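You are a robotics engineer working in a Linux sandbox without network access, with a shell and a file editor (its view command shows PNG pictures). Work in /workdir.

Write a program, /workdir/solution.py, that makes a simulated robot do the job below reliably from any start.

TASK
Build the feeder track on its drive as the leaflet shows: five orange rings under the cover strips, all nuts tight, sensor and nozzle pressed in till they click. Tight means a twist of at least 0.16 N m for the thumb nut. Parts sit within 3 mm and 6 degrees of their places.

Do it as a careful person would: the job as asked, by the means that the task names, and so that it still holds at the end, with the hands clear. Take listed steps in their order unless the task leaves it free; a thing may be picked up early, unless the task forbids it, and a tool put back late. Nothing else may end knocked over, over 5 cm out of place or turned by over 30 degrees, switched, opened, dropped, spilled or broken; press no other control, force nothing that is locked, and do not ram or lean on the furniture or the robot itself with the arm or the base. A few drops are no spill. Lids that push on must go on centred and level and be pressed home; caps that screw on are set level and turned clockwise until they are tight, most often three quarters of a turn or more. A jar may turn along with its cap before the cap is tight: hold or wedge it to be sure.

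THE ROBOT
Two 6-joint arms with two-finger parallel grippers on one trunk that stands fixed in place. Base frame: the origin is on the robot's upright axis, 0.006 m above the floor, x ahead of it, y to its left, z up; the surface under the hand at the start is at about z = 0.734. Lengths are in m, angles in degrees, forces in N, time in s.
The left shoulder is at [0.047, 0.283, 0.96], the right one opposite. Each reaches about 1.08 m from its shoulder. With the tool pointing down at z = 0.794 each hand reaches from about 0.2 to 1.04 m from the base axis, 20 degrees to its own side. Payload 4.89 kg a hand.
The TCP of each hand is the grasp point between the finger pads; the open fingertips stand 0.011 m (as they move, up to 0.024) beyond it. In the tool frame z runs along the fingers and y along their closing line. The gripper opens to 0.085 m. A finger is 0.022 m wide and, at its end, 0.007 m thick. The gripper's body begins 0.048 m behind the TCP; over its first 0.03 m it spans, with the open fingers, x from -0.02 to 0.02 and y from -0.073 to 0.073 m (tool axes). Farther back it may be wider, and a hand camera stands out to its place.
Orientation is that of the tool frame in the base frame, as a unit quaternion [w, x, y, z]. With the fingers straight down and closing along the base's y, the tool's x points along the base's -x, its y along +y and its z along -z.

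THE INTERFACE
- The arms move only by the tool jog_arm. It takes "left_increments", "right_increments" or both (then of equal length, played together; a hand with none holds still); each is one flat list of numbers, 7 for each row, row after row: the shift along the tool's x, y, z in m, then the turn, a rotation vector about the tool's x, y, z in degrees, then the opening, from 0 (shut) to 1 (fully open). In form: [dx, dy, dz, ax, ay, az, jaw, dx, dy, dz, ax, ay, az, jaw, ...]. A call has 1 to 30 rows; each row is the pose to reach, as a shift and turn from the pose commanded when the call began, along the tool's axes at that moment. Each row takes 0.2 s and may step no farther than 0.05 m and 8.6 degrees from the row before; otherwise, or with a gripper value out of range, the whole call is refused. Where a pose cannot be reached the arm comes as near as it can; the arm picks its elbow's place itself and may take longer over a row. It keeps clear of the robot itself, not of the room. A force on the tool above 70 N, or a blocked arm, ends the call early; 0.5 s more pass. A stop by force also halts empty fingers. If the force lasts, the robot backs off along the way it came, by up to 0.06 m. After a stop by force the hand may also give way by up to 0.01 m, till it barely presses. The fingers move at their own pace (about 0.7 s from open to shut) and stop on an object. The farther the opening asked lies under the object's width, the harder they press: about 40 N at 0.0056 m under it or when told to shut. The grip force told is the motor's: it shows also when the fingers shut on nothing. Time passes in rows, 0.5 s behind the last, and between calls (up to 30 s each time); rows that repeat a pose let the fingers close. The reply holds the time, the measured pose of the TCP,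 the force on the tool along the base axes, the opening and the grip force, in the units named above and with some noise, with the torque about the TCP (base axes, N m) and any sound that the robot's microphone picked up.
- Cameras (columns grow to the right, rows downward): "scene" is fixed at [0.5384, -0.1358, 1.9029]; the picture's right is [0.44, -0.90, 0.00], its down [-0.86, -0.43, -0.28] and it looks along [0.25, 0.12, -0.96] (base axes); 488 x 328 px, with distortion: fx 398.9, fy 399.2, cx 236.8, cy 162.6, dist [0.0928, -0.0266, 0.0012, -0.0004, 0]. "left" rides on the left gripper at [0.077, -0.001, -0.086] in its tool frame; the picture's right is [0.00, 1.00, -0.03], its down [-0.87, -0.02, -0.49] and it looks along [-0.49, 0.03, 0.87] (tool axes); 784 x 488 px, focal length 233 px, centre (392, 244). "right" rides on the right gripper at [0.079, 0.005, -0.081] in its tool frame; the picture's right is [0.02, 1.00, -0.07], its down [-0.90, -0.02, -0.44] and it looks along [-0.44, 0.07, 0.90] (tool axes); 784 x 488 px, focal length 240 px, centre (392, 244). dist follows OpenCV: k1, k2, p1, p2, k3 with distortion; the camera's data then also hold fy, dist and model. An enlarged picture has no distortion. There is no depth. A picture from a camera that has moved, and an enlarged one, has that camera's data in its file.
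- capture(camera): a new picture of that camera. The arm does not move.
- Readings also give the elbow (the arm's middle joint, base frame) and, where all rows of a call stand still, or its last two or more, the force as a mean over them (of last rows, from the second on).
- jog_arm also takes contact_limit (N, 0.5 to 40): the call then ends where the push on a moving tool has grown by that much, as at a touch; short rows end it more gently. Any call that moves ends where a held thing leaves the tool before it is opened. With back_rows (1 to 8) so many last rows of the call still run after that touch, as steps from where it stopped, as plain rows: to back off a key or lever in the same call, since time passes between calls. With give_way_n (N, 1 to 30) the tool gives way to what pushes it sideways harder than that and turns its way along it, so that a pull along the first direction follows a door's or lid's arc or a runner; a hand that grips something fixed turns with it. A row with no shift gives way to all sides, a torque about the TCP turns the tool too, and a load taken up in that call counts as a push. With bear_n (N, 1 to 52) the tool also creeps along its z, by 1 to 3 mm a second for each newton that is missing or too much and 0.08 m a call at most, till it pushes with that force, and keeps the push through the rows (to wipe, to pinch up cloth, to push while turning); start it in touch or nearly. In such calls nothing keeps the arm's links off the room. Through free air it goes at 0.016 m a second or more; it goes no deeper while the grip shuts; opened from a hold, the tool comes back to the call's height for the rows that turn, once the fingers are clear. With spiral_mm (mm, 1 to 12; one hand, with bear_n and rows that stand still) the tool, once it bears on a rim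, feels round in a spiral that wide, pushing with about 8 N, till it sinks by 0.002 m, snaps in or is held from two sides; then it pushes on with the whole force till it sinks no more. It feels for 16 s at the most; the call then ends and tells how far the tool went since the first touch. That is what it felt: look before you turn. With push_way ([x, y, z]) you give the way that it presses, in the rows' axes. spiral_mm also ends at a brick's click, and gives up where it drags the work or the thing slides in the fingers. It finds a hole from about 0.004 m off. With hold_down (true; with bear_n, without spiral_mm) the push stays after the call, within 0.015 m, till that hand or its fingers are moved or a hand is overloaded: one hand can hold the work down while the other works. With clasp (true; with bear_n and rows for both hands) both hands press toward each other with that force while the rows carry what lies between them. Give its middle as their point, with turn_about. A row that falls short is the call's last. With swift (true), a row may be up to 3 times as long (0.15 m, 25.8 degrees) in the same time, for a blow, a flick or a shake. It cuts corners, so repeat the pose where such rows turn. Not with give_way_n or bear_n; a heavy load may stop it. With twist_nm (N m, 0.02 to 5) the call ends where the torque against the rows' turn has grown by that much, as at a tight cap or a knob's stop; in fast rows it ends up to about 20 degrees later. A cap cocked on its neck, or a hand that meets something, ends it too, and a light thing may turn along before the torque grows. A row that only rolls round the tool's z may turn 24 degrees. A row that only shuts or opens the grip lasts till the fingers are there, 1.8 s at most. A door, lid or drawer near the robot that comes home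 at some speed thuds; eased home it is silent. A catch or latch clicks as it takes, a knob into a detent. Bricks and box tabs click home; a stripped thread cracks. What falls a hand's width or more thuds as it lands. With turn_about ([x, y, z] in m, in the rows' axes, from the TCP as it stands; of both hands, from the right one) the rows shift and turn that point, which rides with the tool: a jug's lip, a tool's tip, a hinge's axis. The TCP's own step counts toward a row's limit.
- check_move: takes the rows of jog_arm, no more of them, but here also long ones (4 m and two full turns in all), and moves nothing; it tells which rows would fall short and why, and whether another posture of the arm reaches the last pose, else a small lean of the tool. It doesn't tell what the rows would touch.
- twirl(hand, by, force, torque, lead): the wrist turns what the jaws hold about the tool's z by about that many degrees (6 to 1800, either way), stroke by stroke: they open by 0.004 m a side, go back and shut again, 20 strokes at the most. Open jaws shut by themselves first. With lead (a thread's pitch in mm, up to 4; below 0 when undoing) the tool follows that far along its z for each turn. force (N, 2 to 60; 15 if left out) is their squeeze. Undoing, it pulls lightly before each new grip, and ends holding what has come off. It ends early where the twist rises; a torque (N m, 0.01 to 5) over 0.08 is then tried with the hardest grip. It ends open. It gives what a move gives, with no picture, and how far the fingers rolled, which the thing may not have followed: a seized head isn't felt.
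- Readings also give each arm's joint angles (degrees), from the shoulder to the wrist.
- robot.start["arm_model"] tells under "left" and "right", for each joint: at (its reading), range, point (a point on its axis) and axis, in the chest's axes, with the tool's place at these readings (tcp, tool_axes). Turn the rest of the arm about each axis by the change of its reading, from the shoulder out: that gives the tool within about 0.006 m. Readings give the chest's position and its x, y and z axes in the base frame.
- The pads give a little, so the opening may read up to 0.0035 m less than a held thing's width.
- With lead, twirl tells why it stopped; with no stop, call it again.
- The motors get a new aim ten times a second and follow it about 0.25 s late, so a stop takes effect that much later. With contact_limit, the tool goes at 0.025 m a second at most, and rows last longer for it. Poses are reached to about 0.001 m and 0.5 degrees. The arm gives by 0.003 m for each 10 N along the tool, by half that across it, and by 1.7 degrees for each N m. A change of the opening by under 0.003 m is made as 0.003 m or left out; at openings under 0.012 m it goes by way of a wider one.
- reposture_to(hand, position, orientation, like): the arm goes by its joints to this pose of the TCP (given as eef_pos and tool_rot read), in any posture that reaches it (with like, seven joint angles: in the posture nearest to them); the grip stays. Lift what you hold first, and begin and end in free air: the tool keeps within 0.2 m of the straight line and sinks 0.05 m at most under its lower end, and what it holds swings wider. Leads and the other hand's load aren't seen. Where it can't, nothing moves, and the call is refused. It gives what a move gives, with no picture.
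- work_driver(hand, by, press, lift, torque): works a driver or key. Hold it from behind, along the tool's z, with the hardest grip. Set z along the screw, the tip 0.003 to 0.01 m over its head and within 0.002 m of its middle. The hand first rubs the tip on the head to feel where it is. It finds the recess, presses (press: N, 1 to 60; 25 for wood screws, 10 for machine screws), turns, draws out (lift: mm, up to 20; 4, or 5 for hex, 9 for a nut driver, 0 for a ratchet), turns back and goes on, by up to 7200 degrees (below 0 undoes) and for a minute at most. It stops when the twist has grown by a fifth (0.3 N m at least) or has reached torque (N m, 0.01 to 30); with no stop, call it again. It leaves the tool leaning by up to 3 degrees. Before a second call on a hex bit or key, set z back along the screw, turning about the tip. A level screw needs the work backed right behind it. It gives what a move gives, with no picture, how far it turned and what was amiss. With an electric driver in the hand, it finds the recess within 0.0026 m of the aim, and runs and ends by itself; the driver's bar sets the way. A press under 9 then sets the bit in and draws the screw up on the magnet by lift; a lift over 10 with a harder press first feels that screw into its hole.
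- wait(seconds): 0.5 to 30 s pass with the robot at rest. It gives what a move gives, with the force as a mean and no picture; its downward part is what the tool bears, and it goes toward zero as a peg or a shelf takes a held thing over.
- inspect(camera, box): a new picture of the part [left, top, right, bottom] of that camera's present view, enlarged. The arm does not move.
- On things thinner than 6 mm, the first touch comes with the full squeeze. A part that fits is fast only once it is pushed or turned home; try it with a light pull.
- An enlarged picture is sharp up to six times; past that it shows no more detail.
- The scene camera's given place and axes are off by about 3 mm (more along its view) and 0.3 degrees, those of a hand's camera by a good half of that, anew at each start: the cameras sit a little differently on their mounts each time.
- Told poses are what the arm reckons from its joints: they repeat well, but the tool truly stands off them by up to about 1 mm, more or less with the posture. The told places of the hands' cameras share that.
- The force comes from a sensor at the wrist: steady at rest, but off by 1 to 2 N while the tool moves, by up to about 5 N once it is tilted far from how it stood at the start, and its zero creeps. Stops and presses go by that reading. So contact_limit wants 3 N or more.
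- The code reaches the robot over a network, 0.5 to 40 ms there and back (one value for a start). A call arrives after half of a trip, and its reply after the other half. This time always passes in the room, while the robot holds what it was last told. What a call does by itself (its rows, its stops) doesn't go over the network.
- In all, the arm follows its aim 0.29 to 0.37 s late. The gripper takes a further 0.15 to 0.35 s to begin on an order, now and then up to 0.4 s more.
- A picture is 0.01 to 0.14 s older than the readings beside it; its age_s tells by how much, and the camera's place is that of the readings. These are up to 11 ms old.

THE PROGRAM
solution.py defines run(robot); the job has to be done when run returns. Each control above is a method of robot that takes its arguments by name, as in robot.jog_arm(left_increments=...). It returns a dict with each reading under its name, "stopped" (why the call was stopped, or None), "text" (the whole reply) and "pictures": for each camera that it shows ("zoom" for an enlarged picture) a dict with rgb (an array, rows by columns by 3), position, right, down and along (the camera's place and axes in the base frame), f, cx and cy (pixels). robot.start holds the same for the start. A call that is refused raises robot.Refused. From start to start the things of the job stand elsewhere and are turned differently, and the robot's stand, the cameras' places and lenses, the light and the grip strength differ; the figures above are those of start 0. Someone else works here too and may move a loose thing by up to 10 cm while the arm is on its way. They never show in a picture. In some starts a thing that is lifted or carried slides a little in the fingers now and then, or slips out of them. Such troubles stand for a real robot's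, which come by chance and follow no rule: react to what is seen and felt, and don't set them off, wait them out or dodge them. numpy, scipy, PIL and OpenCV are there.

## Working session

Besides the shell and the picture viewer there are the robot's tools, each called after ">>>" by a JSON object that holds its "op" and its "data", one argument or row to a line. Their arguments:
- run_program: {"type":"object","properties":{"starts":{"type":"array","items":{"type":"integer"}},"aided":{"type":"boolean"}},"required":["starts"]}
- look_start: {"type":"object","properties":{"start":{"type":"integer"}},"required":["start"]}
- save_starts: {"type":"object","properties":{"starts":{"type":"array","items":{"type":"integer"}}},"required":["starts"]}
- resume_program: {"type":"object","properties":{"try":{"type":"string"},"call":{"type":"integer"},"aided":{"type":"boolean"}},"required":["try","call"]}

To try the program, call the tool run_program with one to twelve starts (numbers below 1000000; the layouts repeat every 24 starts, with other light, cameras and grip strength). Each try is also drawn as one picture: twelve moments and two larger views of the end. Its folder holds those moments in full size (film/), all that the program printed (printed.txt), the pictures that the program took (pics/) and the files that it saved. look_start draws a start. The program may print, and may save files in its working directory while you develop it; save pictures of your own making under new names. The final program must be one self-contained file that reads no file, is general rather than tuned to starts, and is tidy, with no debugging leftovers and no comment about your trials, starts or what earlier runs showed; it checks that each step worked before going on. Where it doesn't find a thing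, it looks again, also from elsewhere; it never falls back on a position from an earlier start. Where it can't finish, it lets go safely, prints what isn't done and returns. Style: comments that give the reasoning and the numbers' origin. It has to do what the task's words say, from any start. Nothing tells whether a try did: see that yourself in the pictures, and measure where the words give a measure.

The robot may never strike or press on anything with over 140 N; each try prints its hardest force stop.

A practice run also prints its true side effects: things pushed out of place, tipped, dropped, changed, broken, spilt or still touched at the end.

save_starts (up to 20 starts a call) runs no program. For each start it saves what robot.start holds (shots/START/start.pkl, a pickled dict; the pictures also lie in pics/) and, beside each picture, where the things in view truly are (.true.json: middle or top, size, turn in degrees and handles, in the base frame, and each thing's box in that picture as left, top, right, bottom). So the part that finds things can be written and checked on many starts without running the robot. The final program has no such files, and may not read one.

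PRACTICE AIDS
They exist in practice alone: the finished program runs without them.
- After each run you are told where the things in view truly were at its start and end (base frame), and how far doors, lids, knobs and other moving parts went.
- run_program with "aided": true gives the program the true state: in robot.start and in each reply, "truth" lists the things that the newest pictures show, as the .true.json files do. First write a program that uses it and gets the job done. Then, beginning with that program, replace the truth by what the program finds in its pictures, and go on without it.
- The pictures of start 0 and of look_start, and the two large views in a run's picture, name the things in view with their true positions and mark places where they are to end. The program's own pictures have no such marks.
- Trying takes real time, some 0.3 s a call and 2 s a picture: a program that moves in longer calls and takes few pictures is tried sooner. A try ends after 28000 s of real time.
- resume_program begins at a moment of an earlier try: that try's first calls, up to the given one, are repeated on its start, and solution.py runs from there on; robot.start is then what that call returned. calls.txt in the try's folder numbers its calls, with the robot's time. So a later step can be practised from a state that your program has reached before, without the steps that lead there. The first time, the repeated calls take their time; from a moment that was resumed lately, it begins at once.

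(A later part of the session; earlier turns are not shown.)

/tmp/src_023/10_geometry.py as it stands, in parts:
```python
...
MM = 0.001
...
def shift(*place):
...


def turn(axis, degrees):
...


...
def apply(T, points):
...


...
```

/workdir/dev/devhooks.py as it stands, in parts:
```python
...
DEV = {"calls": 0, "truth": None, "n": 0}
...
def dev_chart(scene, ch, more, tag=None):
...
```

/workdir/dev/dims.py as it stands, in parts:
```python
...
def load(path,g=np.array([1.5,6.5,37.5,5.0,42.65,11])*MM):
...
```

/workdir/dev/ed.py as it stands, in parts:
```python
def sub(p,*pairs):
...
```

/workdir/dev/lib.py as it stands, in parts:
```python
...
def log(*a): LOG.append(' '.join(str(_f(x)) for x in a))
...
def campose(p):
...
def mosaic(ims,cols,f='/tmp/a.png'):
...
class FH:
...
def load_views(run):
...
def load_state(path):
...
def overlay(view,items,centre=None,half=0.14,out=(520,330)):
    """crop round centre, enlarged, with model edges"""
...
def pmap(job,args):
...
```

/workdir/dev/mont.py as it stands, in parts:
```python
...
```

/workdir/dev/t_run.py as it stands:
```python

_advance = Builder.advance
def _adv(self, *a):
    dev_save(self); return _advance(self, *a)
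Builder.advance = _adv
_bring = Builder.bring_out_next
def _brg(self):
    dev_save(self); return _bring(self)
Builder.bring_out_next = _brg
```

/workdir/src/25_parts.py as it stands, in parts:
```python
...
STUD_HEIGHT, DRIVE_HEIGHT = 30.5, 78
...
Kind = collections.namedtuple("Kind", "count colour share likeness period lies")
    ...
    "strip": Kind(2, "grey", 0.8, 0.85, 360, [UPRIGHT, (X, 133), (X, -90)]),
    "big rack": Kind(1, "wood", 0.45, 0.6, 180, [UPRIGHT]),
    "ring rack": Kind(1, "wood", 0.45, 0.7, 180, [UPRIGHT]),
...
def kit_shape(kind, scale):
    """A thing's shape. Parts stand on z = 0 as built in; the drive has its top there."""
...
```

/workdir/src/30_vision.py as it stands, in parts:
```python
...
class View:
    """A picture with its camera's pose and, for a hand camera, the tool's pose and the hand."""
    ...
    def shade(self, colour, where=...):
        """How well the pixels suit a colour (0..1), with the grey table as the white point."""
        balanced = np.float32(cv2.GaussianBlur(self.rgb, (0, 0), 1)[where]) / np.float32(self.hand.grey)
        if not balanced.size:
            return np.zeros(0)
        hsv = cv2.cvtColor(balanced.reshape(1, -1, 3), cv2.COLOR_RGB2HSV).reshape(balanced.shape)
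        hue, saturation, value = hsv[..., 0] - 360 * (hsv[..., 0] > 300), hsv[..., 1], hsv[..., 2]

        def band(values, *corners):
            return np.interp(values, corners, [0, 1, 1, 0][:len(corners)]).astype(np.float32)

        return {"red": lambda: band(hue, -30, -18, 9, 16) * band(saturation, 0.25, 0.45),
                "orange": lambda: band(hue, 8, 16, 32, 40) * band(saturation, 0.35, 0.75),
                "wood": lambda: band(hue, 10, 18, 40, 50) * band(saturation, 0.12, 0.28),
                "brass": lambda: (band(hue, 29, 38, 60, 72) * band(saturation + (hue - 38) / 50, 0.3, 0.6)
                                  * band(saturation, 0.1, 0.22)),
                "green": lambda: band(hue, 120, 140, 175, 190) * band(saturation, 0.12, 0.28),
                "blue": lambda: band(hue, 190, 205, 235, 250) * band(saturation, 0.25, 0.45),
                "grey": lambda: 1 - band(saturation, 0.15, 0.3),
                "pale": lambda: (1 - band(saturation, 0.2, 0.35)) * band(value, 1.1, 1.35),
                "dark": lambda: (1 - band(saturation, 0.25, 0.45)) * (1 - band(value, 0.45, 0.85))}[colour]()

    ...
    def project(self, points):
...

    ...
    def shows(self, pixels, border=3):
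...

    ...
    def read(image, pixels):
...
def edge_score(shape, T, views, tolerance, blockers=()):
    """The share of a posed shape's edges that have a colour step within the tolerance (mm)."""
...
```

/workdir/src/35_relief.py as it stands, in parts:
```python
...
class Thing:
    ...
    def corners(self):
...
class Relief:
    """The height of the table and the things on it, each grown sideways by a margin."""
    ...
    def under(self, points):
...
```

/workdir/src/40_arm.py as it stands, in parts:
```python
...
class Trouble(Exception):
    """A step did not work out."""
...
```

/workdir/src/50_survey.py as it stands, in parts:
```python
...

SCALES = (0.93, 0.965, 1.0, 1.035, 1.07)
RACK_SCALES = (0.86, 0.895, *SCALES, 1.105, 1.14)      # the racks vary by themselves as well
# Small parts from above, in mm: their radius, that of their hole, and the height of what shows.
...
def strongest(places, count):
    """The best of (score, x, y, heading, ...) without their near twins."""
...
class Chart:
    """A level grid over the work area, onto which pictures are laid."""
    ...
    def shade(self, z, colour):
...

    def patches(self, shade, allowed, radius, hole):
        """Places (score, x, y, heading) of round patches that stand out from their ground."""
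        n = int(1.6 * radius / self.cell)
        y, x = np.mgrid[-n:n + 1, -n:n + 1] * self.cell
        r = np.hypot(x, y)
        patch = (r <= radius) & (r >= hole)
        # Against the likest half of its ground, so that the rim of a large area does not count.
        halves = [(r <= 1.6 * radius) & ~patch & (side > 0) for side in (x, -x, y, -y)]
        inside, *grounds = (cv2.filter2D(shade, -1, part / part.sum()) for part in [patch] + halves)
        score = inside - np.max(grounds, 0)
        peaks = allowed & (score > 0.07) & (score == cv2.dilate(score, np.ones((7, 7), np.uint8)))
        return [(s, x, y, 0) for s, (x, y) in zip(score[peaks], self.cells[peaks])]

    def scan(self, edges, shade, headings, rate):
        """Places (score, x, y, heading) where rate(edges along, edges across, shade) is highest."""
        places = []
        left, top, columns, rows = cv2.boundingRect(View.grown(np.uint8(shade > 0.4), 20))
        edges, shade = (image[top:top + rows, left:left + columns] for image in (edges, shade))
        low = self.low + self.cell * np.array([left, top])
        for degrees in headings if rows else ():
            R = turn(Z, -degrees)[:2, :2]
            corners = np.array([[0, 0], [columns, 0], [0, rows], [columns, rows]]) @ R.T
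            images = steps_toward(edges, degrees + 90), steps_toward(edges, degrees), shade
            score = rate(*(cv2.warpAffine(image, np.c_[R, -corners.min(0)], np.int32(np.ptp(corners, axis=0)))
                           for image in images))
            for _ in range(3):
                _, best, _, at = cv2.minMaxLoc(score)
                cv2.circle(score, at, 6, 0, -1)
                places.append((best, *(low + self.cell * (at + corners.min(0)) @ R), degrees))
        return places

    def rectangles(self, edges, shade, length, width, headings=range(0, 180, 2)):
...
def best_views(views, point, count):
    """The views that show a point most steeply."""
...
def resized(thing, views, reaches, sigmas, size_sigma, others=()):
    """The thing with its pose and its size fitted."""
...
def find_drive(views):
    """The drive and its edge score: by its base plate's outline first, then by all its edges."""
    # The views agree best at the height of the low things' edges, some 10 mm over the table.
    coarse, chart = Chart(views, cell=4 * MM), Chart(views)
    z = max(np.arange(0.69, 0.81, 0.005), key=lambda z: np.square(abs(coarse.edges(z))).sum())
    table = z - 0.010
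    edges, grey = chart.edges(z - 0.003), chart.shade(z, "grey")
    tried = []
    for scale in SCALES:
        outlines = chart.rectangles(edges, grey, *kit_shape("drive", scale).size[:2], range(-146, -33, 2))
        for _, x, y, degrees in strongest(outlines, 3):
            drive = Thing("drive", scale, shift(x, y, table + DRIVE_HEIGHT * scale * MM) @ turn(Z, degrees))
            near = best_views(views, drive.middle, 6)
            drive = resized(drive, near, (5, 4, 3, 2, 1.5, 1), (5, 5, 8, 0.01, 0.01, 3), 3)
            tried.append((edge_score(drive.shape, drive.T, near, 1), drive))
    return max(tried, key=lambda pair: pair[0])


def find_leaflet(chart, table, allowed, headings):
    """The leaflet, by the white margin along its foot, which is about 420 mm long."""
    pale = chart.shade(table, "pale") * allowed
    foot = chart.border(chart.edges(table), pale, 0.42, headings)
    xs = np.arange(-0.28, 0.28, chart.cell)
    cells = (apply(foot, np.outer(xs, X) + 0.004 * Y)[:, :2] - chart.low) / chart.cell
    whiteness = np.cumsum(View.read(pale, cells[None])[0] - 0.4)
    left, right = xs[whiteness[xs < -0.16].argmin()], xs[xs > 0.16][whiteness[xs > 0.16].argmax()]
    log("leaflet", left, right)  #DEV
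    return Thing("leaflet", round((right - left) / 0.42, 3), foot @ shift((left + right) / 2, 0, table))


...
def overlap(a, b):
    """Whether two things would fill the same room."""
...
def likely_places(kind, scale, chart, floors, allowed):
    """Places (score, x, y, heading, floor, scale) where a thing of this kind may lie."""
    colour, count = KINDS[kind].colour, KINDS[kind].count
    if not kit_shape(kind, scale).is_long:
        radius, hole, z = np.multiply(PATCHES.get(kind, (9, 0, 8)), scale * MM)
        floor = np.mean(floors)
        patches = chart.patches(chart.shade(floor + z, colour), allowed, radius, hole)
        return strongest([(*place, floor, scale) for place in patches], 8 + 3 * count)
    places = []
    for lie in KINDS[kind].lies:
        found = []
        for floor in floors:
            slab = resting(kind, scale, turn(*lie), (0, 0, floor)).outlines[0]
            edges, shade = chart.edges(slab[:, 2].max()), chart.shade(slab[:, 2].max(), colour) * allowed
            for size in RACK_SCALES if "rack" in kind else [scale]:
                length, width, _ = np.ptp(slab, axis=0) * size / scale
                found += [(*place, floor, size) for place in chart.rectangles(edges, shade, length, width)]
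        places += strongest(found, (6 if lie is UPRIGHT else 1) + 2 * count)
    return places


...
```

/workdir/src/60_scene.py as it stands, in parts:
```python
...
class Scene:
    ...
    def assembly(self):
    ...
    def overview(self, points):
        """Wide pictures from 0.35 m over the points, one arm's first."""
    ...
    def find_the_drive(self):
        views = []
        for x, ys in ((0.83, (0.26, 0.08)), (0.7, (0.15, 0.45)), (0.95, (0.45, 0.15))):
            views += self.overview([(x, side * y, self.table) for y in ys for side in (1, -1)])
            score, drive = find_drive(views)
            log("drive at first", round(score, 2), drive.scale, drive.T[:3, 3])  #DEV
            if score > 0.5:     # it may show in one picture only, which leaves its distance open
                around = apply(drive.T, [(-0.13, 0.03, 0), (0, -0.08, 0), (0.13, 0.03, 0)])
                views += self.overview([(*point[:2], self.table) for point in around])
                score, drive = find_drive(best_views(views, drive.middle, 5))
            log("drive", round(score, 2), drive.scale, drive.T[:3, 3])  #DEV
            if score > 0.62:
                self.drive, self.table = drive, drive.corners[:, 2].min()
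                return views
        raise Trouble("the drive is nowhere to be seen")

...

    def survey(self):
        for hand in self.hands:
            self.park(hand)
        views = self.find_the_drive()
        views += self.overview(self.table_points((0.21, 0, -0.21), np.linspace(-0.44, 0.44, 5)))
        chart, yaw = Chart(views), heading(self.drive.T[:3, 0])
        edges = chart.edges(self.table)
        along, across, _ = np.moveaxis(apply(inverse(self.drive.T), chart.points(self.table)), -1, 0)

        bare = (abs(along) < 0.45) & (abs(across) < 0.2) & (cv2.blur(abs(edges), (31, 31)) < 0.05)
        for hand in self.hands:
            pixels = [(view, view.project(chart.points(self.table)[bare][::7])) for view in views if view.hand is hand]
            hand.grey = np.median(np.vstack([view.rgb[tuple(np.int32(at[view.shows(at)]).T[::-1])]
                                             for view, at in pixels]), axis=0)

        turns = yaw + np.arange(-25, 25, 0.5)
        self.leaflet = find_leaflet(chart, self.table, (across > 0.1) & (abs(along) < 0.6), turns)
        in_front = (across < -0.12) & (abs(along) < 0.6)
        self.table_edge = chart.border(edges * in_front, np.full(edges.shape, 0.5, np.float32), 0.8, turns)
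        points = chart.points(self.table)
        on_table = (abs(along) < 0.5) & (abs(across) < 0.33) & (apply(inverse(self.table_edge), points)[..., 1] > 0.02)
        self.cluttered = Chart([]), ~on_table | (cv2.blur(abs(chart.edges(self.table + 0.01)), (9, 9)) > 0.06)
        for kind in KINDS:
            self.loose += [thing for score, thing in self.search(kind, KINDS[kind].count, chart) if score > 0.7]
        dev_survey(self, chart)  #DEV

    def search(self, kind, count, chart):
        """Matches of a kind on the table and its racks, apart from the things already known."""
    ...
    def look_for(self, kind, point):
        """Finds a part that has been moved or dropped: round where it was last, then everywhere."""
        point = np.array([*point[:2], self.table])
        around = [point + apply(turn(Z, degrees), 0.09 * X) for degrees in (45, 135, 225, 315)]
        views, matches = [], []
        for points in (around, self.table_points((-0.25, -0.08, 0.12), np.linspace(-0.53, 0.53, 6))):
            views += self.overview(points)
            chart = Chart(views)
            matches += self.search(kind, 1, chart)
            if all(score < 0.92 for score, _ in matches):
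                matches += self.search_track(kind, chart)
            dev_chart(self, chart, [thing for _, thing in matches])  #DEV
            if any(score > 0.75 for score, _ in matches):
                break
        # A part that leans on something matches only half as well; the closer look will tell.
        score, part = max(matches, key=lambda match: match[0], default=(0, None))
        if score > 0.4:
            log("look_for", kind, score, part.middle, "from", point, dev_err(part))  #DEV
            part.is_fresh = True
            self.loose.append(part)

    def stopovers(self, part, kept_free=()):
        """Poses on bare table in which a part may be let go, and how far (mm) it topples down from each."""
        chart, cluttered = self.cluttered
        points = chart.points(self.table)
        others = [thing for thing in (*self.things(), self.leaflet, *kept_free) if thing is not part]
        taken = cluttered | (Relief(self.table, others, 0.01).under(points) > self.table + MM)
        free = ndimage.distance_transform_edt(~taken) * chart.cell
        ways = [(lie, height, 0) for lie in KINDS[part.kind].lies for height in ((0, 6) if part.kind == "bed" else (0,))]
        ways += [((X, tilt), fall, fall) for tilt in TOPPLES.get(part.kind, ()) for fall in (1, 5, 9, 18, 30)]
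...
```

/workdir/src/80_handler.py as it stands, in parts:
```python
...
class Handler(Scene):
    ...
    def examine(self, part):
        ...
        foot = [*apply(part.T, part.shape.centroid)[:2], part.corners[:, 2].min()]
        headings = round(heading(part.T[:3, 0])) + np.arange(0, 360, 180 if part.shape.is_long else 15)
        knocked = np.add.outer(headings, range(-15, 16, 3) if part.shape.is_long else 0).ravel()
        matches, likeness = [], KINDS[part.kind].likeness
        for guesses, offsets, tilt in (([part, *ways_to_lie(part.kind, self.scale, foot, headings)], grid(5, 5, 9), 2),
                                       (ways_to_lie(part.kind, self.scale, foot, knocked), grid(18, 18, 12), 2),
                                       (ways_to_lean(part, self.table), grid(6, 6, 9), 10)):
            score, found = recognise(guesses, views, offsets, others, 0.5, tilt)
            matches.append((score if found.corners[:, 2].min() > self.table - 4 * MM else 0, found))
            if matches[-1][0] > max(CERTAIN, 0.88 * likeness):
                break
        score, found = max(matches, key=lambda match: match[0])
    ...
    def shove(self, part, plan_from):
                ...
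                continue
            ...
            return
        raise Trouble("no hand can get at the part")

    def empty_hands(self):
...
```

```bash
cd /workdir && cat > /tmp/v38.py <<'E'
exec(open('/workdir/dev/lib.py').read())
V=load_views('037_start38')
p=np.array([0.735,-0.46,0.76])
b=best_views(V,p,3)
print([(v.hand.side,v.hand.grey) for v in b])
ims=[overlay(v,[],p,0.16,(640,400)) for v in b]
ims.append(cv2.resize(np.array(Image.open('runs/037_start38/d0223_exam_ring.jpg'))[:, :784],(640,400)))
mosaic(ims,2)
for r in sorted(glob.glob('runs/0[23]*/views.pkl')):
    W=pickle.load(open(r,'rb')); print(r.split('/')[1],{w[3]:tuple(np.int32(w[4]).tolist()) for w in W})
E
python3 /tmp/v38.py
```

```text
[('right', array([226., 232., 214.])), ('right', array([226., 232., 214.])), ('right', array([226., 232., 214.]))]
021_start3 {'left': (93, 91, 95), 'right': (81, 78, 81)}
021_start8 {'left': (92, 101, 99), 'right': (101, 116, 117)}
022_start54 {'left': (96, 95, 96), 'right': (100, 93, 91)}
022_start56 {'left': (90, 81, 84), 'right': (91, 84, 90)}
022_start58 {'left': (84, 93, 94), 'right': (87, 93, 91)}
023_start48 {'left': (88, 93, 94), 'right': (106, 107, 107)}
023_start49 {'left': (93, 97, 92), 'right': (114, 122, 117)}
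023_start50 {'left': (81, 85, 81), 'right': (72, 77, 76)}
023_start51 {'left': (94, 104, 98), 'right': (95, 103, 96)}
023_start52 {'left': (123, 123, 126), 'right': (117, 121, 124)}
023_start53 {'left': (102, 101, 102), 'right': (98, 95, 97)}
023_start55 {'left': (122, 125, 123), 'right': (108, 108, 104)}
023_start57 {'left': (106, 107, 105), 'right': (125, 123, 120)}
026_start28 {'left': (116, 123, 122), 'right': (99, 104, 100)}
026_start35 {'left': (94, 101, 110), 'right': (109, 111, 114)}
026_start51 {'left': (94, 103, 98), 'right': (95, 103, 96)}
026_start52 {'left': (123, 123, 126), 'right': (117, 121, 124)}
026_start54 {'left': (96, 96, 96), 'right': (101, 94, 92)}
026_start55 {'left': (123, 125, 124), 'right': (108, 108, 104)}
026_start58 {'left': (84, 92, 93), 'right': (85, 91, 89)}
026_start59 {'left': (89, 90, 98), 'right': (92, 89, 93)}
036_start12 {'left': (113, 113, 107), 'right': (106, 110, 105)}
036_start13 {'left': (97, 99, 98), 'right': (111, 110, 109)}
036_start14 {'left': (86, 87, 84), 'right': (98, 98, 95)}
036_start15 {'left': (88, 88, 95), 'right': (92, 92, 99)}
036_start16 {'left': (124, 118, 125), 'right': (136, 125, 130)}
036_start17 {'left': (81, 77, 79), 'right': (88, 85, 87)}
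036_start18 {'left': (92, 96, 91), 'right': (96, 102, 99)}
036_start19 {'left': (103, 114, 129), 'right': (103, 114, 127)}
037_start20 {'left': (138, 133, 147), 'right': (155, 148, 160)}
037_start21 {'left': (124, 132, 133), 'right': (104, 112, 113)}
037_start22 {'left': (91, 90, 90), 'right': (93, 91, 90)}
037_start33 {'left': (79, 91, 97), 'right': (96, 104, 108)}
037_start38 {'left': (129, 138, 133), 'right': (226, 232, 214)}
037_start40 {'left': (84, 82, 81), 'right': (81, 79, 79)}
037_start43 {'left': (115, 125, 116), 'right': (97, 108, 101)}
```

View /tmp/a.png

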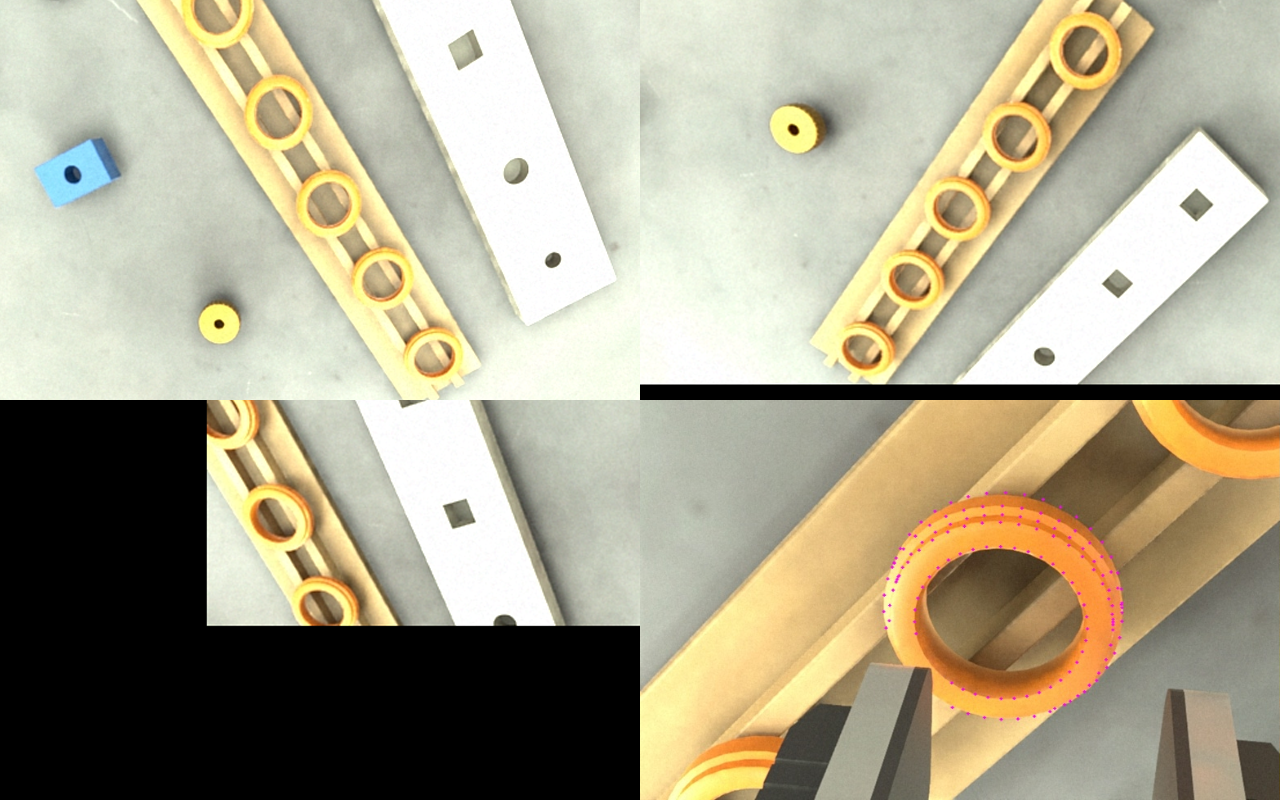

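```bash
cd /workdir && cat > /tmp/v38b.py <<'E'
exec(open('/workdir/dev/lib.py').read())
def stats(V,t,pts,name):
    out=[]
    for v in best_views(V,t.middle,3):
        px=v.project(apply(t.T,pts)); ok=v.shows(px)
        raw=v.read(cv2.GaussianBlur(v.rgb,(0,0),1),px[ok][None])[0]
        hsv=cv2.cvtColor((np.float32(raw)/np.float32(v.hand.grey))[None],cv2.COLOR_RGB2HSV)[0]
        out.append(np.c_[raw,hsv])
    o=np.vstack(out); print('  ',name,np.round(np.median(o,0),2))
a=np.radians(np.arange(0,360,15))
for run in ['037_start38','037_start20','037_start21','036_start16','036_start17','023_start50']:
    V=load_views(run); job=load_state(sorted(glob.glob(f'runs/{run}/state_*.pkl'))[0]); print(run)
    rings=[t for t in job.loose if t.kind=='ring'] or [Thing('ring',job.scale,shift(0.7214,-0.5094,0.7590))]
    for t in rings[:2]: stats(V,t,np.c_[13*np.cos(a),13*np.sin(a),a*0+6.9]*MM*job.scale,'ring')
    for t in [t for t in job.loose if t.kind=='ring rack']: stats(V,t,np.array([(x,y,6) for x in range(-100,100,10) for y in (-20,20)])*MM*t.scale,'rack')
    for t in [t for t in job.loose if t.kind=='nut'][:2]: stats(V,t,np.c_[7*np.cos(a),7*np.sin(a),a*0+16.6]*MM*job.scale,'nut')
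    for t in [t for t in job.loose if t.kind in('stop','air')]: stats(V,t,np.array([(x,y,30) for x in (-6,0,6) for y in (-12,12)])*MM*job.scale,t.kind)
E
python3 /tmp/v38b.py; cat dev/why.py; python3 dev/why.py runs/037_start22/state_0381.pkl:11
```

```text
037_start38
   ring [254.   252.   142.    54.28   0.41   1.12]
   rack [254.   241.   167.    44.28   0.3    1.12]
   nut [254.   254.   148.    55.87   0.38   1.12]
   nut [254.   245.    94.5   53.86   0.61   1.12]
   stop [254.   141.   148.   350.03   0.46   1.12]
   air [147.   221.5  254.   206.11   0.45   1.19]
037_start20
   ring [252.5  160.5   87.    29.68   0.67   1.63]
   ring [251.   153.    86.    27.67   0.67   1.62]
   rack [188.   141.   103.    32.27   0.46   1.21]
   nut [254.   218.5   74.    51.58   0.72   1.64]
   nut [254.   200.    68.    45.67   0.74   1.64]
   stop [192.    65.    65.     2.33   0.68   1.24]
   air [ 89.   132.   219.   217.85   0.64   1.37]
037_start21
   ring [213.   140.5   64.    25.66   0.72   2.05]
   ring [222.   146.    70.    26.23   0.72   2.13]
   rack [158.5  140.   102.    34.35   0.4    1.52]
   nut [247.   234.5   91.5   46.91   0.67   2.38]
   nut [191.   166.5   56.    44.13   0.73   1.84]
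   stop [177.5   73.    77.5  358.19   0.62   1.71]
   air [ 84.5  120.   175.   218.73   0.49   1.55]
036_start16
   ring [126.   115.   121.   208.58   0.01   0.93]
036_start17
   ring [202.   115.    44.    28.61   0.78   2.3 ]
   ring [200.   114.    45.    28.49   0.77   2.27]
   rack [134.   100.    67.    32.23   0.48   1.52]
   nut [189.   143.    47.    42.66   0.75   2.15]
   nut [186.5  142.    48.    42.76   0.74   2.12]
   stop [160.    41.    44.   359.43   0.73   1.82]
   air [ 49.    85.5  147.   218.99   0.63   1.69]
023_start50
   ring [184.5  101.5   40.5   22.05   0.79   2.56]
   ring [183.    99.    40.    22.21   0.79   2.54]
   rack [123.    98.5   63.    30.26   0.5    1.71]
   nut [174.   145.    43.5   42.65   0.76   2.42]
   nut [139.   112.    31.    41.25   0.79   1.93]
   stop [148.    51.5   50.5    0.19   0.67   2.06]
   air [ 47.    84.   141.   218.9    0.65   1.86]
exec(open('/workdir/dev/lib.py').read())
def why(a,n,xy=None):
    sc=load_state(a if '/' in a else f'/workdir/data/state_{a}.pkl'); k=sc.scale*MM
    for i,st in list(enumerate(STEPS))[len(sc.built):]:
        place=shift(k*np.array(st.place))@turn(Z,st.yaw); seat,lift=sc.drive.T@place,k*(st.entry-st.place[2])
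        if st.kind=='ring': seat,lift=raised(seat,lift-.8*MM),0
        c=sorted((t for t in sc.loose if t.kind==st.kind),key=lambda t:np.linalg.norm(t.middle-seat[:3,3]))
        if i==n: break
        if c: sc.loose.remove(c[0])
        sc.built.append(Thing(st.kind,sc.scale,place))
    part=c[0]; part.T=levelled(part); part.T=raised(part.T,max(sc.table-part.corners[:,2].min(),0)); P=Planner(sc,part,part.T); seats=twins(part.kind,seat)
    seating=P.costs(seats)+.3*P.costs([raised(T,lift) for T in seats]); seating[:,~P.builds]=np.inf
    print(a,st.name,np.round(part.middle,3),'z-axis',np.round(part.T[:3,2],2),'seat',np.round(seat[:3,3],3),'in drive',np.round(apply(inverse(sc.drive.T),part.middle)*1000))
    for name,C,poses in (('take',P.taking,P.starts),('seat',seating,seats)):
        for h,hand in enumerate(sc.hands):
            idx=np.argwhere(np.isfinite(C[h])); R=collections.Counter(); tl=[]
            for n_,p in idx[np.random.permutation(len(idx))[:600]]:
                hold=P.holds[n_]; T=poses[p]@hold.tool; sk=[hand_skin(round(o/MM)) for o in (hold.width,open_for(hold.width))]
                r='fingers' if min(P.room.fine.headroom(apply(T,f)) for f,_ in sk)<.6*MM else 'body' if P.room.coarse.headroom(apply(T,sk[1][1]))<5*MM else 'arm' if P.room.coarse.headroom(arm_skin(hand.side,T))<10*MM else 'ok'
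                R[r]+=1
                if r=='ok': tl.append((round(angle(T[:3,2],-Z)),round(angle(hold.tool[:3,2],-Z))))
            print('  ',name,hand.side,len(idx),dict(R),'tilt',(min(t[0] for t in tl),max(t[0] for t in tl)) if tl else '','slant',sorted({t[1] for t in tl}))
    return sc,part,P
if __name__=='__main__':
  for x in sys.argv[1:]:
    a,n=x.split(':'); why(a,int(n))
runs/037_start22/state_0381.pkl cover strip 2 [0.652 0.213 0.738] z-axis [0. 0. 1.] seat [ 0.81  -0.106  0.818] in drive [-308. -199.  -64.]
   take left 662 {'fingers': 600} tilt  slant []
   take right 508 {'fingers': 508} tilt  slant []
   seat left 352 {'ok': 352} tilt (3, 30) slant [3, 6, 9, 12, 16, 20, 25, 30]
   seat right 584 {'ok': 584} tilt (0, 30) slant [0, 3, 6, 9, 12, 16, 20, 25, 30]
```

```bash
cd /workdir && python3 dev/mont.py /tmp/a.png 1 0.8 runs/037_start22/map.png runs/037_start22/d0385_exam_strip.jpg; head -20 runs/037_start22/log.txt | cut -c1-150
```

```text
[17 31s] drive at first 0.6 1.0332 [ 0.8287 -0.1106  0.7689]
[23 41s] ARRIVAL [0.0043, 0.3297]
[24 45s] drive 0.87 0.929 [ 0.8293 -0.1074  0.8022]
[55 89s] leaflet -0.2 0.202
[55 105s] found bed [1.07]
[55 112s] found rail [1.07, 1.06]
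[55 119s] found holder [1.08]
[55 150s] found strip [1.09, 1.09]
[55 170s] found big rack [1.15]
[55 185s] found ring rack [1.08]
[55 188s] found stop [1.12]
[55 193s] found air [1.07]
[55 196s] found ring [1.03, 1.03, 1.02, 1.02, 1.02]
[55 206s] found nut [1.01, 1.01, 1.01, 1.0]
[55 217s] found nozzle [1.04]
[55 226s] found sensor [1.02]
[65 255s] labels 103.0948
[65 255s] drive 0.9265 [ 829.84 -107.56  802.35][  0.01   0.01 -93.8 ] 0.7301
[65 255s] === step 0 bed
[65 258s] === step 0 bed
```

View /tmp/a.png

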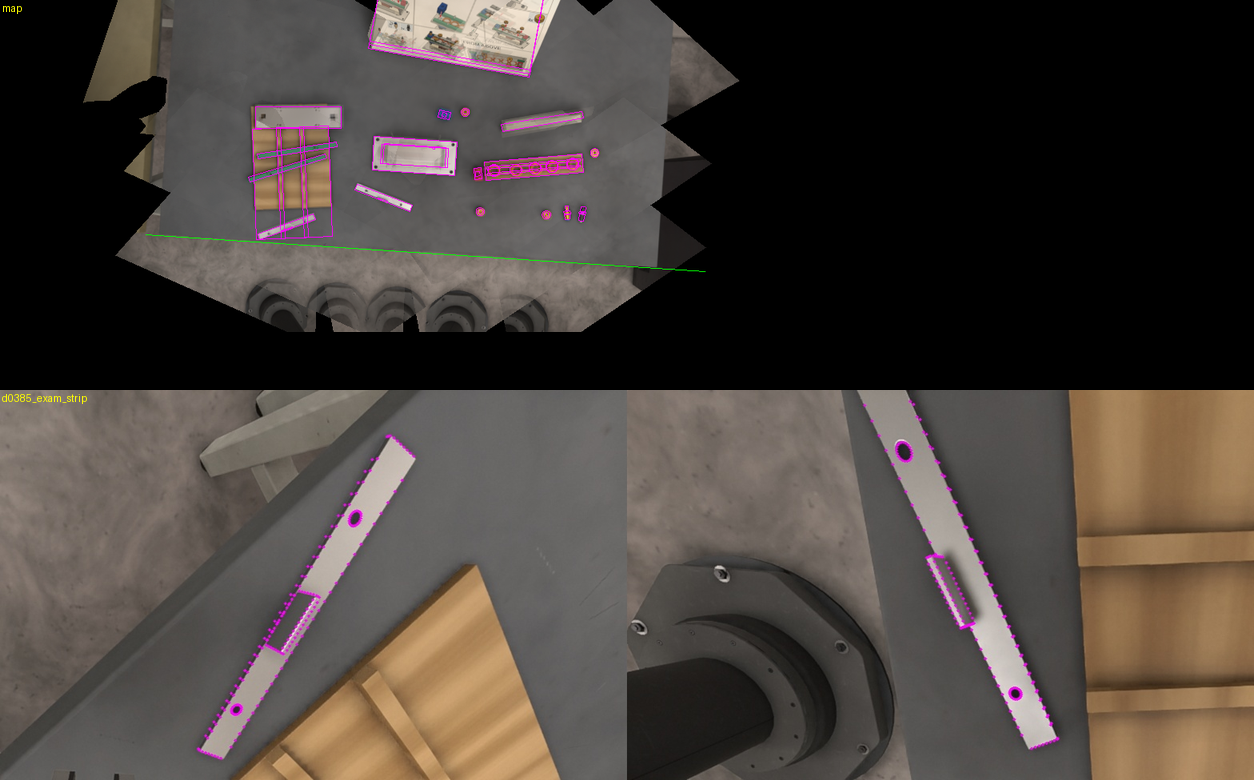

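```bash
cd /workdir && grep -h "\] drive [01]\.[0-9]* \[" runs/0[23]*/log.txt | awk '{print $4, $NF}' | sort -k2 -n | tr '\n' ';'; echo; grep "found big rack\|found ring rack" runs/0[23]*/log.txt | sed 's/runs.//; s/.log.txt.*found//' | paste - - | awk '{printf "%s %s %s; ", $1,$4,$8}'; echo; grep -h "leaflet" runs/03[67]*/log.txt | awk '{printf "%.3f ", $5-$4}'
```

```text
1.0731 0.6861;0.9265 0.7301;1.0644 0.7312;0.9767 0.7336;0.9241 0.734;0.9793 0.7343;1.0763 0.7344;0.9669 0.7346;1.0504 0.7351;1.0667 0.7357;1.0671 0.7357;1.0468 0.7362;1.0699 0.7367;1.0629 0.7368;1.0322 0.737;1.0681 0.7371;0.9352 0.7396;0.9347 0.7398;0.9862 0.7404;0.9821 0.7413;0.9431 0.7425;0.963 0.743;0.9631 0.7431;1.0447 0.7431;1.0358 0.7433;0.9554 0.7441;1.0038 0.7441;0.9914 0.7448;1.0217 0.7448;1.021 0.7452;0.9862 0.7461;0.9575 0.747;0.9616 0.747;0.9371 0.7474;0.9566 0.7474;0.9798 0.7498;
021_start3 [1.41] [0.96]; 021_start8 [1.25] [1.05]; 022_start48 [1.47] [0.98]; 022_start49 [1.3] [1.01]; 022_start50 [1.33] [1.43]; 022_start54 [1.04] [1.12]; 022_start56 [1.11] [1.33]; 022_start58 [1.03] [1.35]; 023_start48 [1.54] [0.96]; 023_start49 [1.34] [1.01]; 023_start50 [1.32] [1.02]; 023_start51 [1.28] [0.99]; 023_start52 [1.42] [1.01]; 023_start53 [1.36] [1.1]; 023_start55 [1.45] [1.0]; 023_start57 [1.42] [1.03]; 026_start28 [1.37] [1.0]; 026_start35 [1.2] [0.94]; 026_start51 [1.29] [1.0]; 026_start52 [1.42] [1.02]; 026_start54 [1.46] [1.06]; 026_start55 [1.44] [0.97]; 026_start58 [1.33] [1.05]; 026_start59 [1.34] [1.04]; 036_start12 [1.0] [1.07]; 036_start13 [1.35] [1.05]; 036_start14 [1.45] [0.98]; 036_start15 [1.36] [0.99]; 036_start16 [0.4] [0.57]; 036_start17 [1.45] [1.03]; 036_start18 [1.43] [1.07]; 036_start19 [1.27] [1.01]; 037_start20 [1.41] [1.02]; 037_start21 [1.47] [0.91]; 037_start22 [1.15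] [1.08]; 037_start33 [1.33] [1.0]; 037_start38 [1.43] [1.03]; 037_start40 [1.3] [1.09]; 037_start43 [1.46] [1.06]; 
0.452 0.430 0.412 0.424 0.456 0.432 0.442 0.448 0.404 0.398 0.402 0.400 0.340 0.394 0.450 
```

```bash
cd /workdir && cp -r src /tmp/src_before_ctx && cat dev/ed.py && cat > /tmp/e.py <<'E'
exec(open('/workdir/dev/ed.py').read())
sub('src/50_survey.py',
('''SCALES = (0.93, 0.965, 1.0, 1.035, 1.07)
''','''TABLE_GUESSES = (0.722, 0.734, 0.746)      # the task's figure, and a good centimetre either way
SCALES = (0.93, 0.965, 1.0, 1.035, 1.07)
'''),
(('    # The views agree best at the height','    return max(tried, key'),
'''    chart, tried = Chart(views), []
    for table in TABLE_GUESSES:
        edges, grey = chart.edges(table + 0.007), chart.shade(table + 0.007, "grey")
        for scale in SCALES:
            outlines = chart.rectangles(edges, grey, *kit_shape("drive", scale).size[:2], range(-146, -33, 2))
            for _, x, y, degrees in strongest(outlines, 2):
                drive = Thing("drive", scale, shift(x, y, table + DRIVE_HEIGHT * scale * MM) @ turn(Z, degrees))
                near = best_views(views, drive.middle, 6)
                drive = resized(drive, near, (5, 4, 3, 2, 1.5, 1), (5, 5, 8, 0.01, 0.01, 3), 3)
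                tried.append((edge_score(drive.shape, drive.T, near, 1), drive))
'''),
('''    log("leaflet", left, right)  #DEV
''','''    left, right = min(left, right - 0.39), max(right, left + 0.39)      # glare may hide either end
    log("leaflet", left, right)  #DEV
'''),
(('    def patches(self','    def scan(self'),
'''    def peaks(self, score, allowed):
        """Places (score, x, y, heading) where a score is higher than all round them."""
        peaks = allowed & (score > 0.07) & (score == cv2.dilate(score, np.ones((7, 7), np.uint8)))
        return [(s, x, y, 0) for s, (x, y) in zip(score[peaks], self.cells[peaks])]

    def stencil(self, radius):
        n = int(radius / self.cell)
        y, x = np.mgrid[-n:n + 1, -n:n + 1] * self.cell
        return x, y, np.hypot(x, y)

    def patches(self, shade, radius, hole):
        """For each cell, how well a round patch there stands out from its ground."""
        x, y, r = self.stencil(1.6 * radius)
        patch = (r <= radius) & (r >= hole)
        # Against the likest half of its ground, so that the rim of a large area does not count.
        halves = [(r <= 1.6 * radius) & ~patch & (side > 0) for side in (x, -x, y, -y)]
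        inside, *grounds = (cv2.filter2D(shade, -1, part / part.sum()) for part in [patch] + halves)
        return inside - np.max(grounds, 0)

    def circles(self, edges, *radii):
        """For each cell, how clearly edges run round it at these radii."""
        x, y, r = self.stencil(max(radii) + self.cell)
        weights = sum(np.maximum(1 - abs(r - radius) / self.cell, 0) for radius in radii)
        kernel = weights / weights.sum() * np.exp(2j * np.arctan2(y, x))
        return sum(cv2.filter2D(part(edges).copy(), -1, part(kernel).copy()) for part in (np.real, np.imag))

'''),
('''        patches = chart.patches(chart.shade(floor + z, colour), allowed, radius, hole)
        return strongest([(*place, floor, scale) for place in patches], 8 + 3 * count)
''','''        scores = [(chart.patches(chart.shade(floor + z, colour), radius, hole), floor)]
        if kind == "ring":      # in glare its colour is hardly that of its rack, but its outline shows
            scores = [(chart.circles(chart.edges(floors[-1] + z), radius, hole), floors[-1])] + scores
        return [(*place, floor, scale) for score, floor in scores
                for place in strongest(chart.peaks(score, allowed), 8 + 3 * count)]
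'''))
sub('src/50_survey.py',('in glare its colour is hardly that of its rack, but its outline shows','in glare it has much the colour of its rack, but its outline shows'))
sub('src/25_parts.py',('Kind(1, "wood", 0.45, 0.6, 180','Kind(1, "wood", 0.45, 0.8, 180'))
sub('src/30_vision.py',
('''        balanced = np.float32(cv2.GaussianBlur(self.rgb, (0, 0), 1)[where]) / np.float32(self.hand.grey)
        if not balanced.size:
            return np.zeros(0)
        hsv = cv2.cvtColor(balanced.reshape(1, -1, 3), cv2.COLOR_RGB2HSV).reshape(balanced.shape)
''','''        rgb = np.float32(cv2.GaussianBlur(self.rgb, (0, 0), 1)[where])
        if not rgb.size:
            return np.zeros(0)
        hsv = cv2.cvtColor(rgb.reshape(1, -1, 3) / np.float32(self.hand.grey), cv2.COLOR_RGB2HSV).reshape(rgb.shape)
'''),
('''                "orange": lambda: band(hue, 8, 16, 32, 40) * band(saturation, 0.35, 0.75),
''','''                # Where red is at the top of the camera's range, orange comes out pale yellow.
                "orange": lambda: np.maximum(band(hue, 8, 16, 32, 40) * band(saturation, 0.35, 0.75),
                                             band(hue, 8, 16, 62, 70) * band(saturation, 0.2, 0.6)
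                                             * band(rgb[..., 0], 245, 252)),
'''),
('''"wood": lambda: band(hue, 10, 18, 40, 50) * band(saturation, 0.12, 0.28),''','''"wood": lambda: band(hue, 10, 18, 40, 50) * band(saturation, 0.12, 0.28),'''))
E
python3 /tmp/e.py; cat > /tmp/d.py <<'E'
exec(open('/workdir/dev/lib.py').read())
def from_pics(run,n):
    """first n overview views rebuilt from the saved pictures"""
    st=pickle.load(open('/workdir/shots/0/start.pkl','rb'))
    fs=sorted(glob.glob(f'/workdir/runs/{run}/pics/*_zoom.json')); P=[dict(json.load(open(f)),rgb=np.array(Image.open(f[:-4]+'png'))) for f in fs]
    V=[]
    for p in P:
        if p['f']<700:
            h=FH('x',np.median(p['rgb'][::4,::4,:3],axis=(0,1))); V.append(View(p,campose(p),None,h))
    return V[:n]
def job(run):
    t0=time.time()
    V=load_views(run) if os.path.exists(f'/workdir/runs/{run}/views.pkl') else from_pics(run,7)
    s,d=find_drive(V[:4]); t1=time.time()-t0; s2,d2=find_drive(best_views(V,d.middle,5))
    ref=[l for l in open(f'/workdir/runs/{run}/log.txt') if '] drive ' in l][-1].split('drive')[1].strip()
    return f'{run} {t1:.0f}s {s:.2f} {d.scale} {np.round(d.T[:3,3]*1000)} | {s2:.2f} {d2.scale} {np.round(d2.T[:3,3]*1000)} | {ref[:34]}'
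runs=['037_start23']+[r.split('/')[-2] for r in sorted(glob.glob('/workdir/runs/03[67]*/views.pkl')+glob.glob('/workdir/runs/02[36]*/views.pkl'))][::-1]
for l in pmap(job,runs): print(l,flush=True)
E
timeout 570 python3 /tmp/d.py
```

```text
def sub(p,*pairs):
    s=open('/workdir/'+p).read()
    for a,b in pairs:
        if isinstance(a,tuple): i=s.index(a[0]); a=s[i:s.index(a[1],i) if a[1] else None]
        assert s.count(a)==1,(p,a,s.count(a)); s=s.replace(a,b)
    open('/workdir/'+p,'w').write(s)
037_start23 11s 0.83 1.0026 [817. -92. 817.] | 0.86 1.0051 [817. -92. 816.] | 0.38 1.0488 [ 0.8256 -0.0869  0.77
037_start43 10s 0.88 1.0235 [846.   1. 824.] | 0.85 1.0229 [847.   1. 825.] | 1.021 [846.36   1.34 824.87][ -0. 
037_start40 12s 0.92 0.9275 [ 758. -395.  820.] | 0.91 0.9444 [ 756. -398.  815.] | 0.9431 [ 756.07 -397.05  816.05][ 
037_start38 9s 0.65 0.9924 [ 797. -207.  822.] | 0.65 0.991 [ 798. -207.  822.] | 0.9914 [ 797.72 -207.16  822.12][ 
037_start33 12s 0.82 1.0471 [849. -28. 817.] | 0.87 1.0466 [849. -28. 818.] | 1.0504 [849.31 -27.35 817.09][  0.
037_start22 9s 0.87 0.9286 [ 829. -108.  802.] | 0.88 0.9283 [ 829. -107.  802.] | 0.9265 [ 829.84 -107.56  802.35][ 
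037_start21 10s 0.92 1.0453 [842.  -5. 815.] | 0.85 1.0309 [842.  -5. 818.] | 1.0322 [843.06  -4.71 817.52][ -0.
037_start20 12s 0.83 1.0353 [812. -77. 824.] | 0.84 1.0358 [812. -76. 824.] | 1.0358 [812.05 -76.48 824.12][  0.
036_start19 12s 0.90 1.0257 [847.   0. 823.] | 0.85 1.0217 [846.   0. 825.] | 1.0217 [846.38   0.84 824.51][ -0.
036_start18 12s 0.87 0.9551 [838.  44. 818.] | 0.87 0.9582 [838.  45. 817.] | 0.9554 [838.16  44.27 818.59][  0.
036_start17 12s 0.85 0.9824 [ 843. -275.  826.] | 0.81 0.9816 [ 843. -275.  826.] | 0.9798 [ 842.73 -274.85  826.22][ 
036_start16 14s 0.89 0.9468 [ 755. -398.  813.] | 0.88 0.9445 [ 756. -398.  816.] | 1.0731 [ 743.35 -419.33  769.83][ 
036_start15 12s 0.91 1.0576 [824.  16. 823.] | 0.87 1.0621 [824.  16. 820.] | 1.0763 [824.56  15.87 818.36][  0.
036_start14 12s 0.89 0.9875 [ 798. -207.  822.] | 0.89 0.9846 [ 799. -207.  824.] | 0.9862 [ 798.5  -206.8   823.02][ 
036_start13 10s 0.91 1.0474 [869. 220. 823.] | 0.88 1.0472 [870. 220. 823.] | 1.0447 [869.71 220.42 824.65][  0.
036_start12 9s 0.87 1.006 [ 830. -216.  822.] | 0.85 1.0008 [ 830. -216.  823.] | 1.0038 [ 830.39 -216.05  822.37][ 
026_start59 12s 0.83 0.9844 [847. -51. 818.] | 0.84 0.9839 [847. -50. 818.] | 0.9862 [847.44 -50.31 817.33][  0.
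026_start58 11s 0.89 1.0708 [858. 126. 819.] | 0.87 1.0738 [858. 126. 819.] | 1.0681 [857.72 126.31 820.46][ -0.
026_start55 12s 0.85 0.9362 [843. -66. 813.] | 0.85 0.936 [843. -65. 813.] | 0.9352 [842.99 -64.91 812.55][ -0.
026_start54 10s 0.91 0.9605 [874. 110. 819.] | 0.91 0.9642 [874. 110. 818.] | 0.9631 [873.91 110.5  818.2 ][  0.
026_start52 12s 0.83 1.0662 [805. -57. 819.] | 0.85 1.0623 [805. -57. 819.] | 1.0671 [804.95 -56.92 818.91][  0.
026_start51 9s 0.90 0.9591 [ 855. -201.  821.] | 0.90 0.9565 [ 854. -201.  821.] | 0.9566 [ 854.26 -200.81  822.01][ 
026_start35 12s 0.80 0.9818 [847. -50. 819.] | 0.83 0.9836 [847. -50. 817.] | 0.9821 [846.5  -49.27 817.9 ][ -0.
026_start28 11s 0.86 1.0571 [805. -56. 819.] | 0.88 1.0596 [805. -56. 819.] | 1.0629 [804.68 -55.74 819.73][ -0.
023_start57 13s 0.88 1.0528 [850. -29. 817.] | 0.87 1.0534 [849. -29. 816.] | 1.0468 [849.1  -29.01 817.86][  0.
023_start55 13s 0.85 0.9373 [843. -65. 812.] | 0.85 0.9362 [843. -65. 813.] | 0.9347 [842.99 -65.02 812.7 ][  0.
023_start53 10s 0.89 0.9333 [824.  46. 821.] | 0.84 0.9357 [823.  46. 821.] | 0.9371 [823.32  45.52 820.54][  0.
023_start52 13s 0.83 1.0657 [805. -57. 819.] | 0.85 1.0659 [805. -57. 819.] | 1.0667 [804.91 -56.91 818.92][  0.
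023_start51 10s 0.90 0.9594 [ 854. -201.  821.] | 0.90 0.9565 [ 854. -201.  821.] | 0.9575 [ 854.35 -201.02  821.73][ 
023_start50 13s 0.88 1.0639 [836. -15. 817.] | 0.87 1.0678 [836. -15. 814.] | 1.0644 [836.29 -15.09 814.22][ -0.
023_start49 10s 0.77 0.9503 [808. -39. 817.] | 0.84 0.9683 [807. -38. 809.] | 0.9669 [807.88 -37.3  810.02][  0.
023_start48 11s 0.90 0.9223 [830.  23. 807.] | 0.88 0.9237 [831.  23. 806.] | 0.9241 [830.9   22.56 806.11][  0.
```

```bash
cd /workdir && cat > /tmp/e.py <<'E'
exec(open('/workdir/dev/ed.py').read())
sub('src/60_scene.py',
('if score > 0.5:     # it may','if score > 0.45:    # it may'),
('if score > 0.62:','if score > 0.52:'),
('''        point = np.array([*point[:2], self.table])
        around = [point + apply(turn(Z, degrees), 0.09 * X) for degrees in (45, 135, 225, 315)]
        views, matches = [], []
        for points in (around, self.table''','''        views, matches = [], []
        for points in (self.points_round(point), self.table'''),
('''    def survey(self):''','''    def points_round(self, point):
        return [[*point[:2], self.table] + apply(turn(Z, degrees), 0.09 * X) for degrees in (45, 135, 225, 315)]

    def survey(self):'''),
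('''    def stopovers(self''','''    def revise(self, part):
        """Finds the things next to a part anew: one may have been moved, or was half hidden at first."""
        ground = Relief(self.table, [part], 0.04)
        near = [thing for thing in self.loose if thing is not part
                and (ground.under(apply(thing.T, thing.shape.skin)).max() > self.table + MM or overlap(part, thing))]
        chart = Chart(self.overview(self.points_round(part.middle) + [thing.middle for thing in near]))
        self.loose = [thing for thing in self.loose if thing not in near]
        for kind, count in collections.Counter(thing.kind for thing in near).items():
            self.loose += [thing for score, thing in self.search(kind, count, chart) if score > 0.7]
        dev_chart(self, chart, [])  #DEV

    def stopovers(self'''))
sub('src/80_handler.py',
('''            matches.append((score if found.corners[:, 2].min() > self.table - 4 * MM else 0, found))
''','''            is_built_one = any(other.kind == part.kind and np.linalg.norm(other.middle - found.middle) < 4 * MM
                               for other in self.assembly())
            matches.append((0 if is_built_one or found.corners[:, 2].min() < self.table - 4 * MM else score, found))
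'''),
('''            return
        raise Trouble("no hand can get at the part")''','''            return
        self.revise(part)
        raise Trouble("no hand can get at the part")'''))
E
python3 /tmp/e.py; ./build.sh dev/t_run.py dev/guard.py; (python3 dev/det.py 037_start38 037_start22 036_start12 037_start20 037_start21 026_start35 022_start58 022_start54 037_start40 036_start17 023_start49 021_start8 > /tmp/det.txt 2>&1 &) ; sleep 570; cat /tmp/det.txt
```

```text
2443 solution.py
037_start38 104s bed[1.01] rail[.96,.93] holder[1.1] strip[1.09,.99] bigrack[1.08] ringrack[1.03] stop[1.08] air[1.07] ring[.93,.92,.91,.88,.86] nut[1.0,1.0,.99,.9] nozzle[1.04] sensor[1.06] BAD []
037_start22 90s bed[1.07] rail[1.07,1.06] holder[1.08] strip[1.09,1.09] bigrack[.87] ringrack[1.08] stop[1.12] air[1.07] ring[1.03,1.02,1.02,1.02,1.02] nut[1.01,1.01,1.01,1.0] nozzle[1.04] sensor[1.03] BAD []
036_start12 93s bed[1.07] rail[1.07,1.03] holder[1.06] strip[1.05,1.03] bigrack[.92] ringrack[1.11] stop[1.07] air[1.05] ring[1.01,1.0,.99,.99,.99] nut[1.01,1.0,1.0,.99] nozzle[1.0] sensor[1.01] BAD []
037_start20 92s bed[1.09] rail[1.07,1.06] holder[1.12] strip[1.13,1.06] bigrack[1.11] ringrack[1.02] stop[1.11] air[1.09] ring[1.01,1.01,1.01,1.0,1.0] nut[1.02,1.01,1.01,1.01] nozzle[.99] sensor[1.06] BAD []
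037_start21 98s bed[1.08] rail[1.07,1.03] holder[.92] strip[1.06,.99] bigrack[1.11] ringrack[.91] stop[1.11] air[.99] ring[.99,.99,.99,.98,.98] nut[1.02,1.0,1.0,.98] nozzle[.87] sensor[1.01] BAD []
026_start35 104s bed[1.07] rail[1.0,.91] holder[1.08] strip[1.06,.94] bigrack[.9] ringrack[.94] stop[1.12] air[1.08] ring[1.0,.99,.99,.99,.98] nut[1.01,1.0,1.0,.98] nozzle[1.0] sensor[.91] BAD []
022_start58 94s bed[1.08] rail[1.07,1.06] holder[1.13] strip[1.1,1.08] bigrack[.93] ringrack[1.03] stop[1.13] air[1.1] ring[1.03,1.02,1.01,1.01,1.01] nut[1.01,1.0,1.0,1.0] nozzle[1.05] sensor[1.0] BAD []
022_start54 83s bed[1.07] rail[1.05,1.04] holder[1.12] strip[1.08,1.04] bigrack[1.08] ringrack[1.05] stop[1.11] air[1.04] ring[1.02,1.01,1.01,1.0,1.0] nut[1.01,1.0,1.0,1.0] nozzle[.94] sensor[.98] BAD []
037_start40 91s bed[1.07] rail[1.04,1.03] holder[1.12] strip[1.11,1.1] bigrack[.97] ringrack[1.09] stop[1.11] air[1.09] ring[1.02,1.01,1.01,1.01,1.0] nut[1.01,1.01,1.0,.97] nozzle[1.02] sensor[.96] BAD []
036_start17 93s bed[1.07] rail[1.05,1.03] holder[1.12] strip[1.1,1.04] bigrack[1.1] ringrack[1.0] stop[1.12] air[1.08] ring[1.02,1.02,1.01,1.01,1.01] nut[1.01,1.01,1.0,.99] nozzle[.87] sensor[1.03] BAD []
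023_start49 83s bed[1.09] rail[1.07,1.02] holder[1.13] strip[1.09,1.03] bigrack[.99] ringrack[.99] stop[1.08] air[.98] ring[1.02,1.02,1.01,1.01,.98] nut[1.01,1.01,1.0,1.0] nozzle[.95] sensor[.96] BAD []
021_start8 87s bed[1.06] rail[1.03,.98] holder[1.09] strip[1.09,.94] bigrack[.91] ringrack[1.05] stop[1.12] air[.96] ring[1.0,1.0,.99,.99,.98] nut[1.01,1.01,1.0,.99] nozzle[.86] sensor[1.06] BAD []
```

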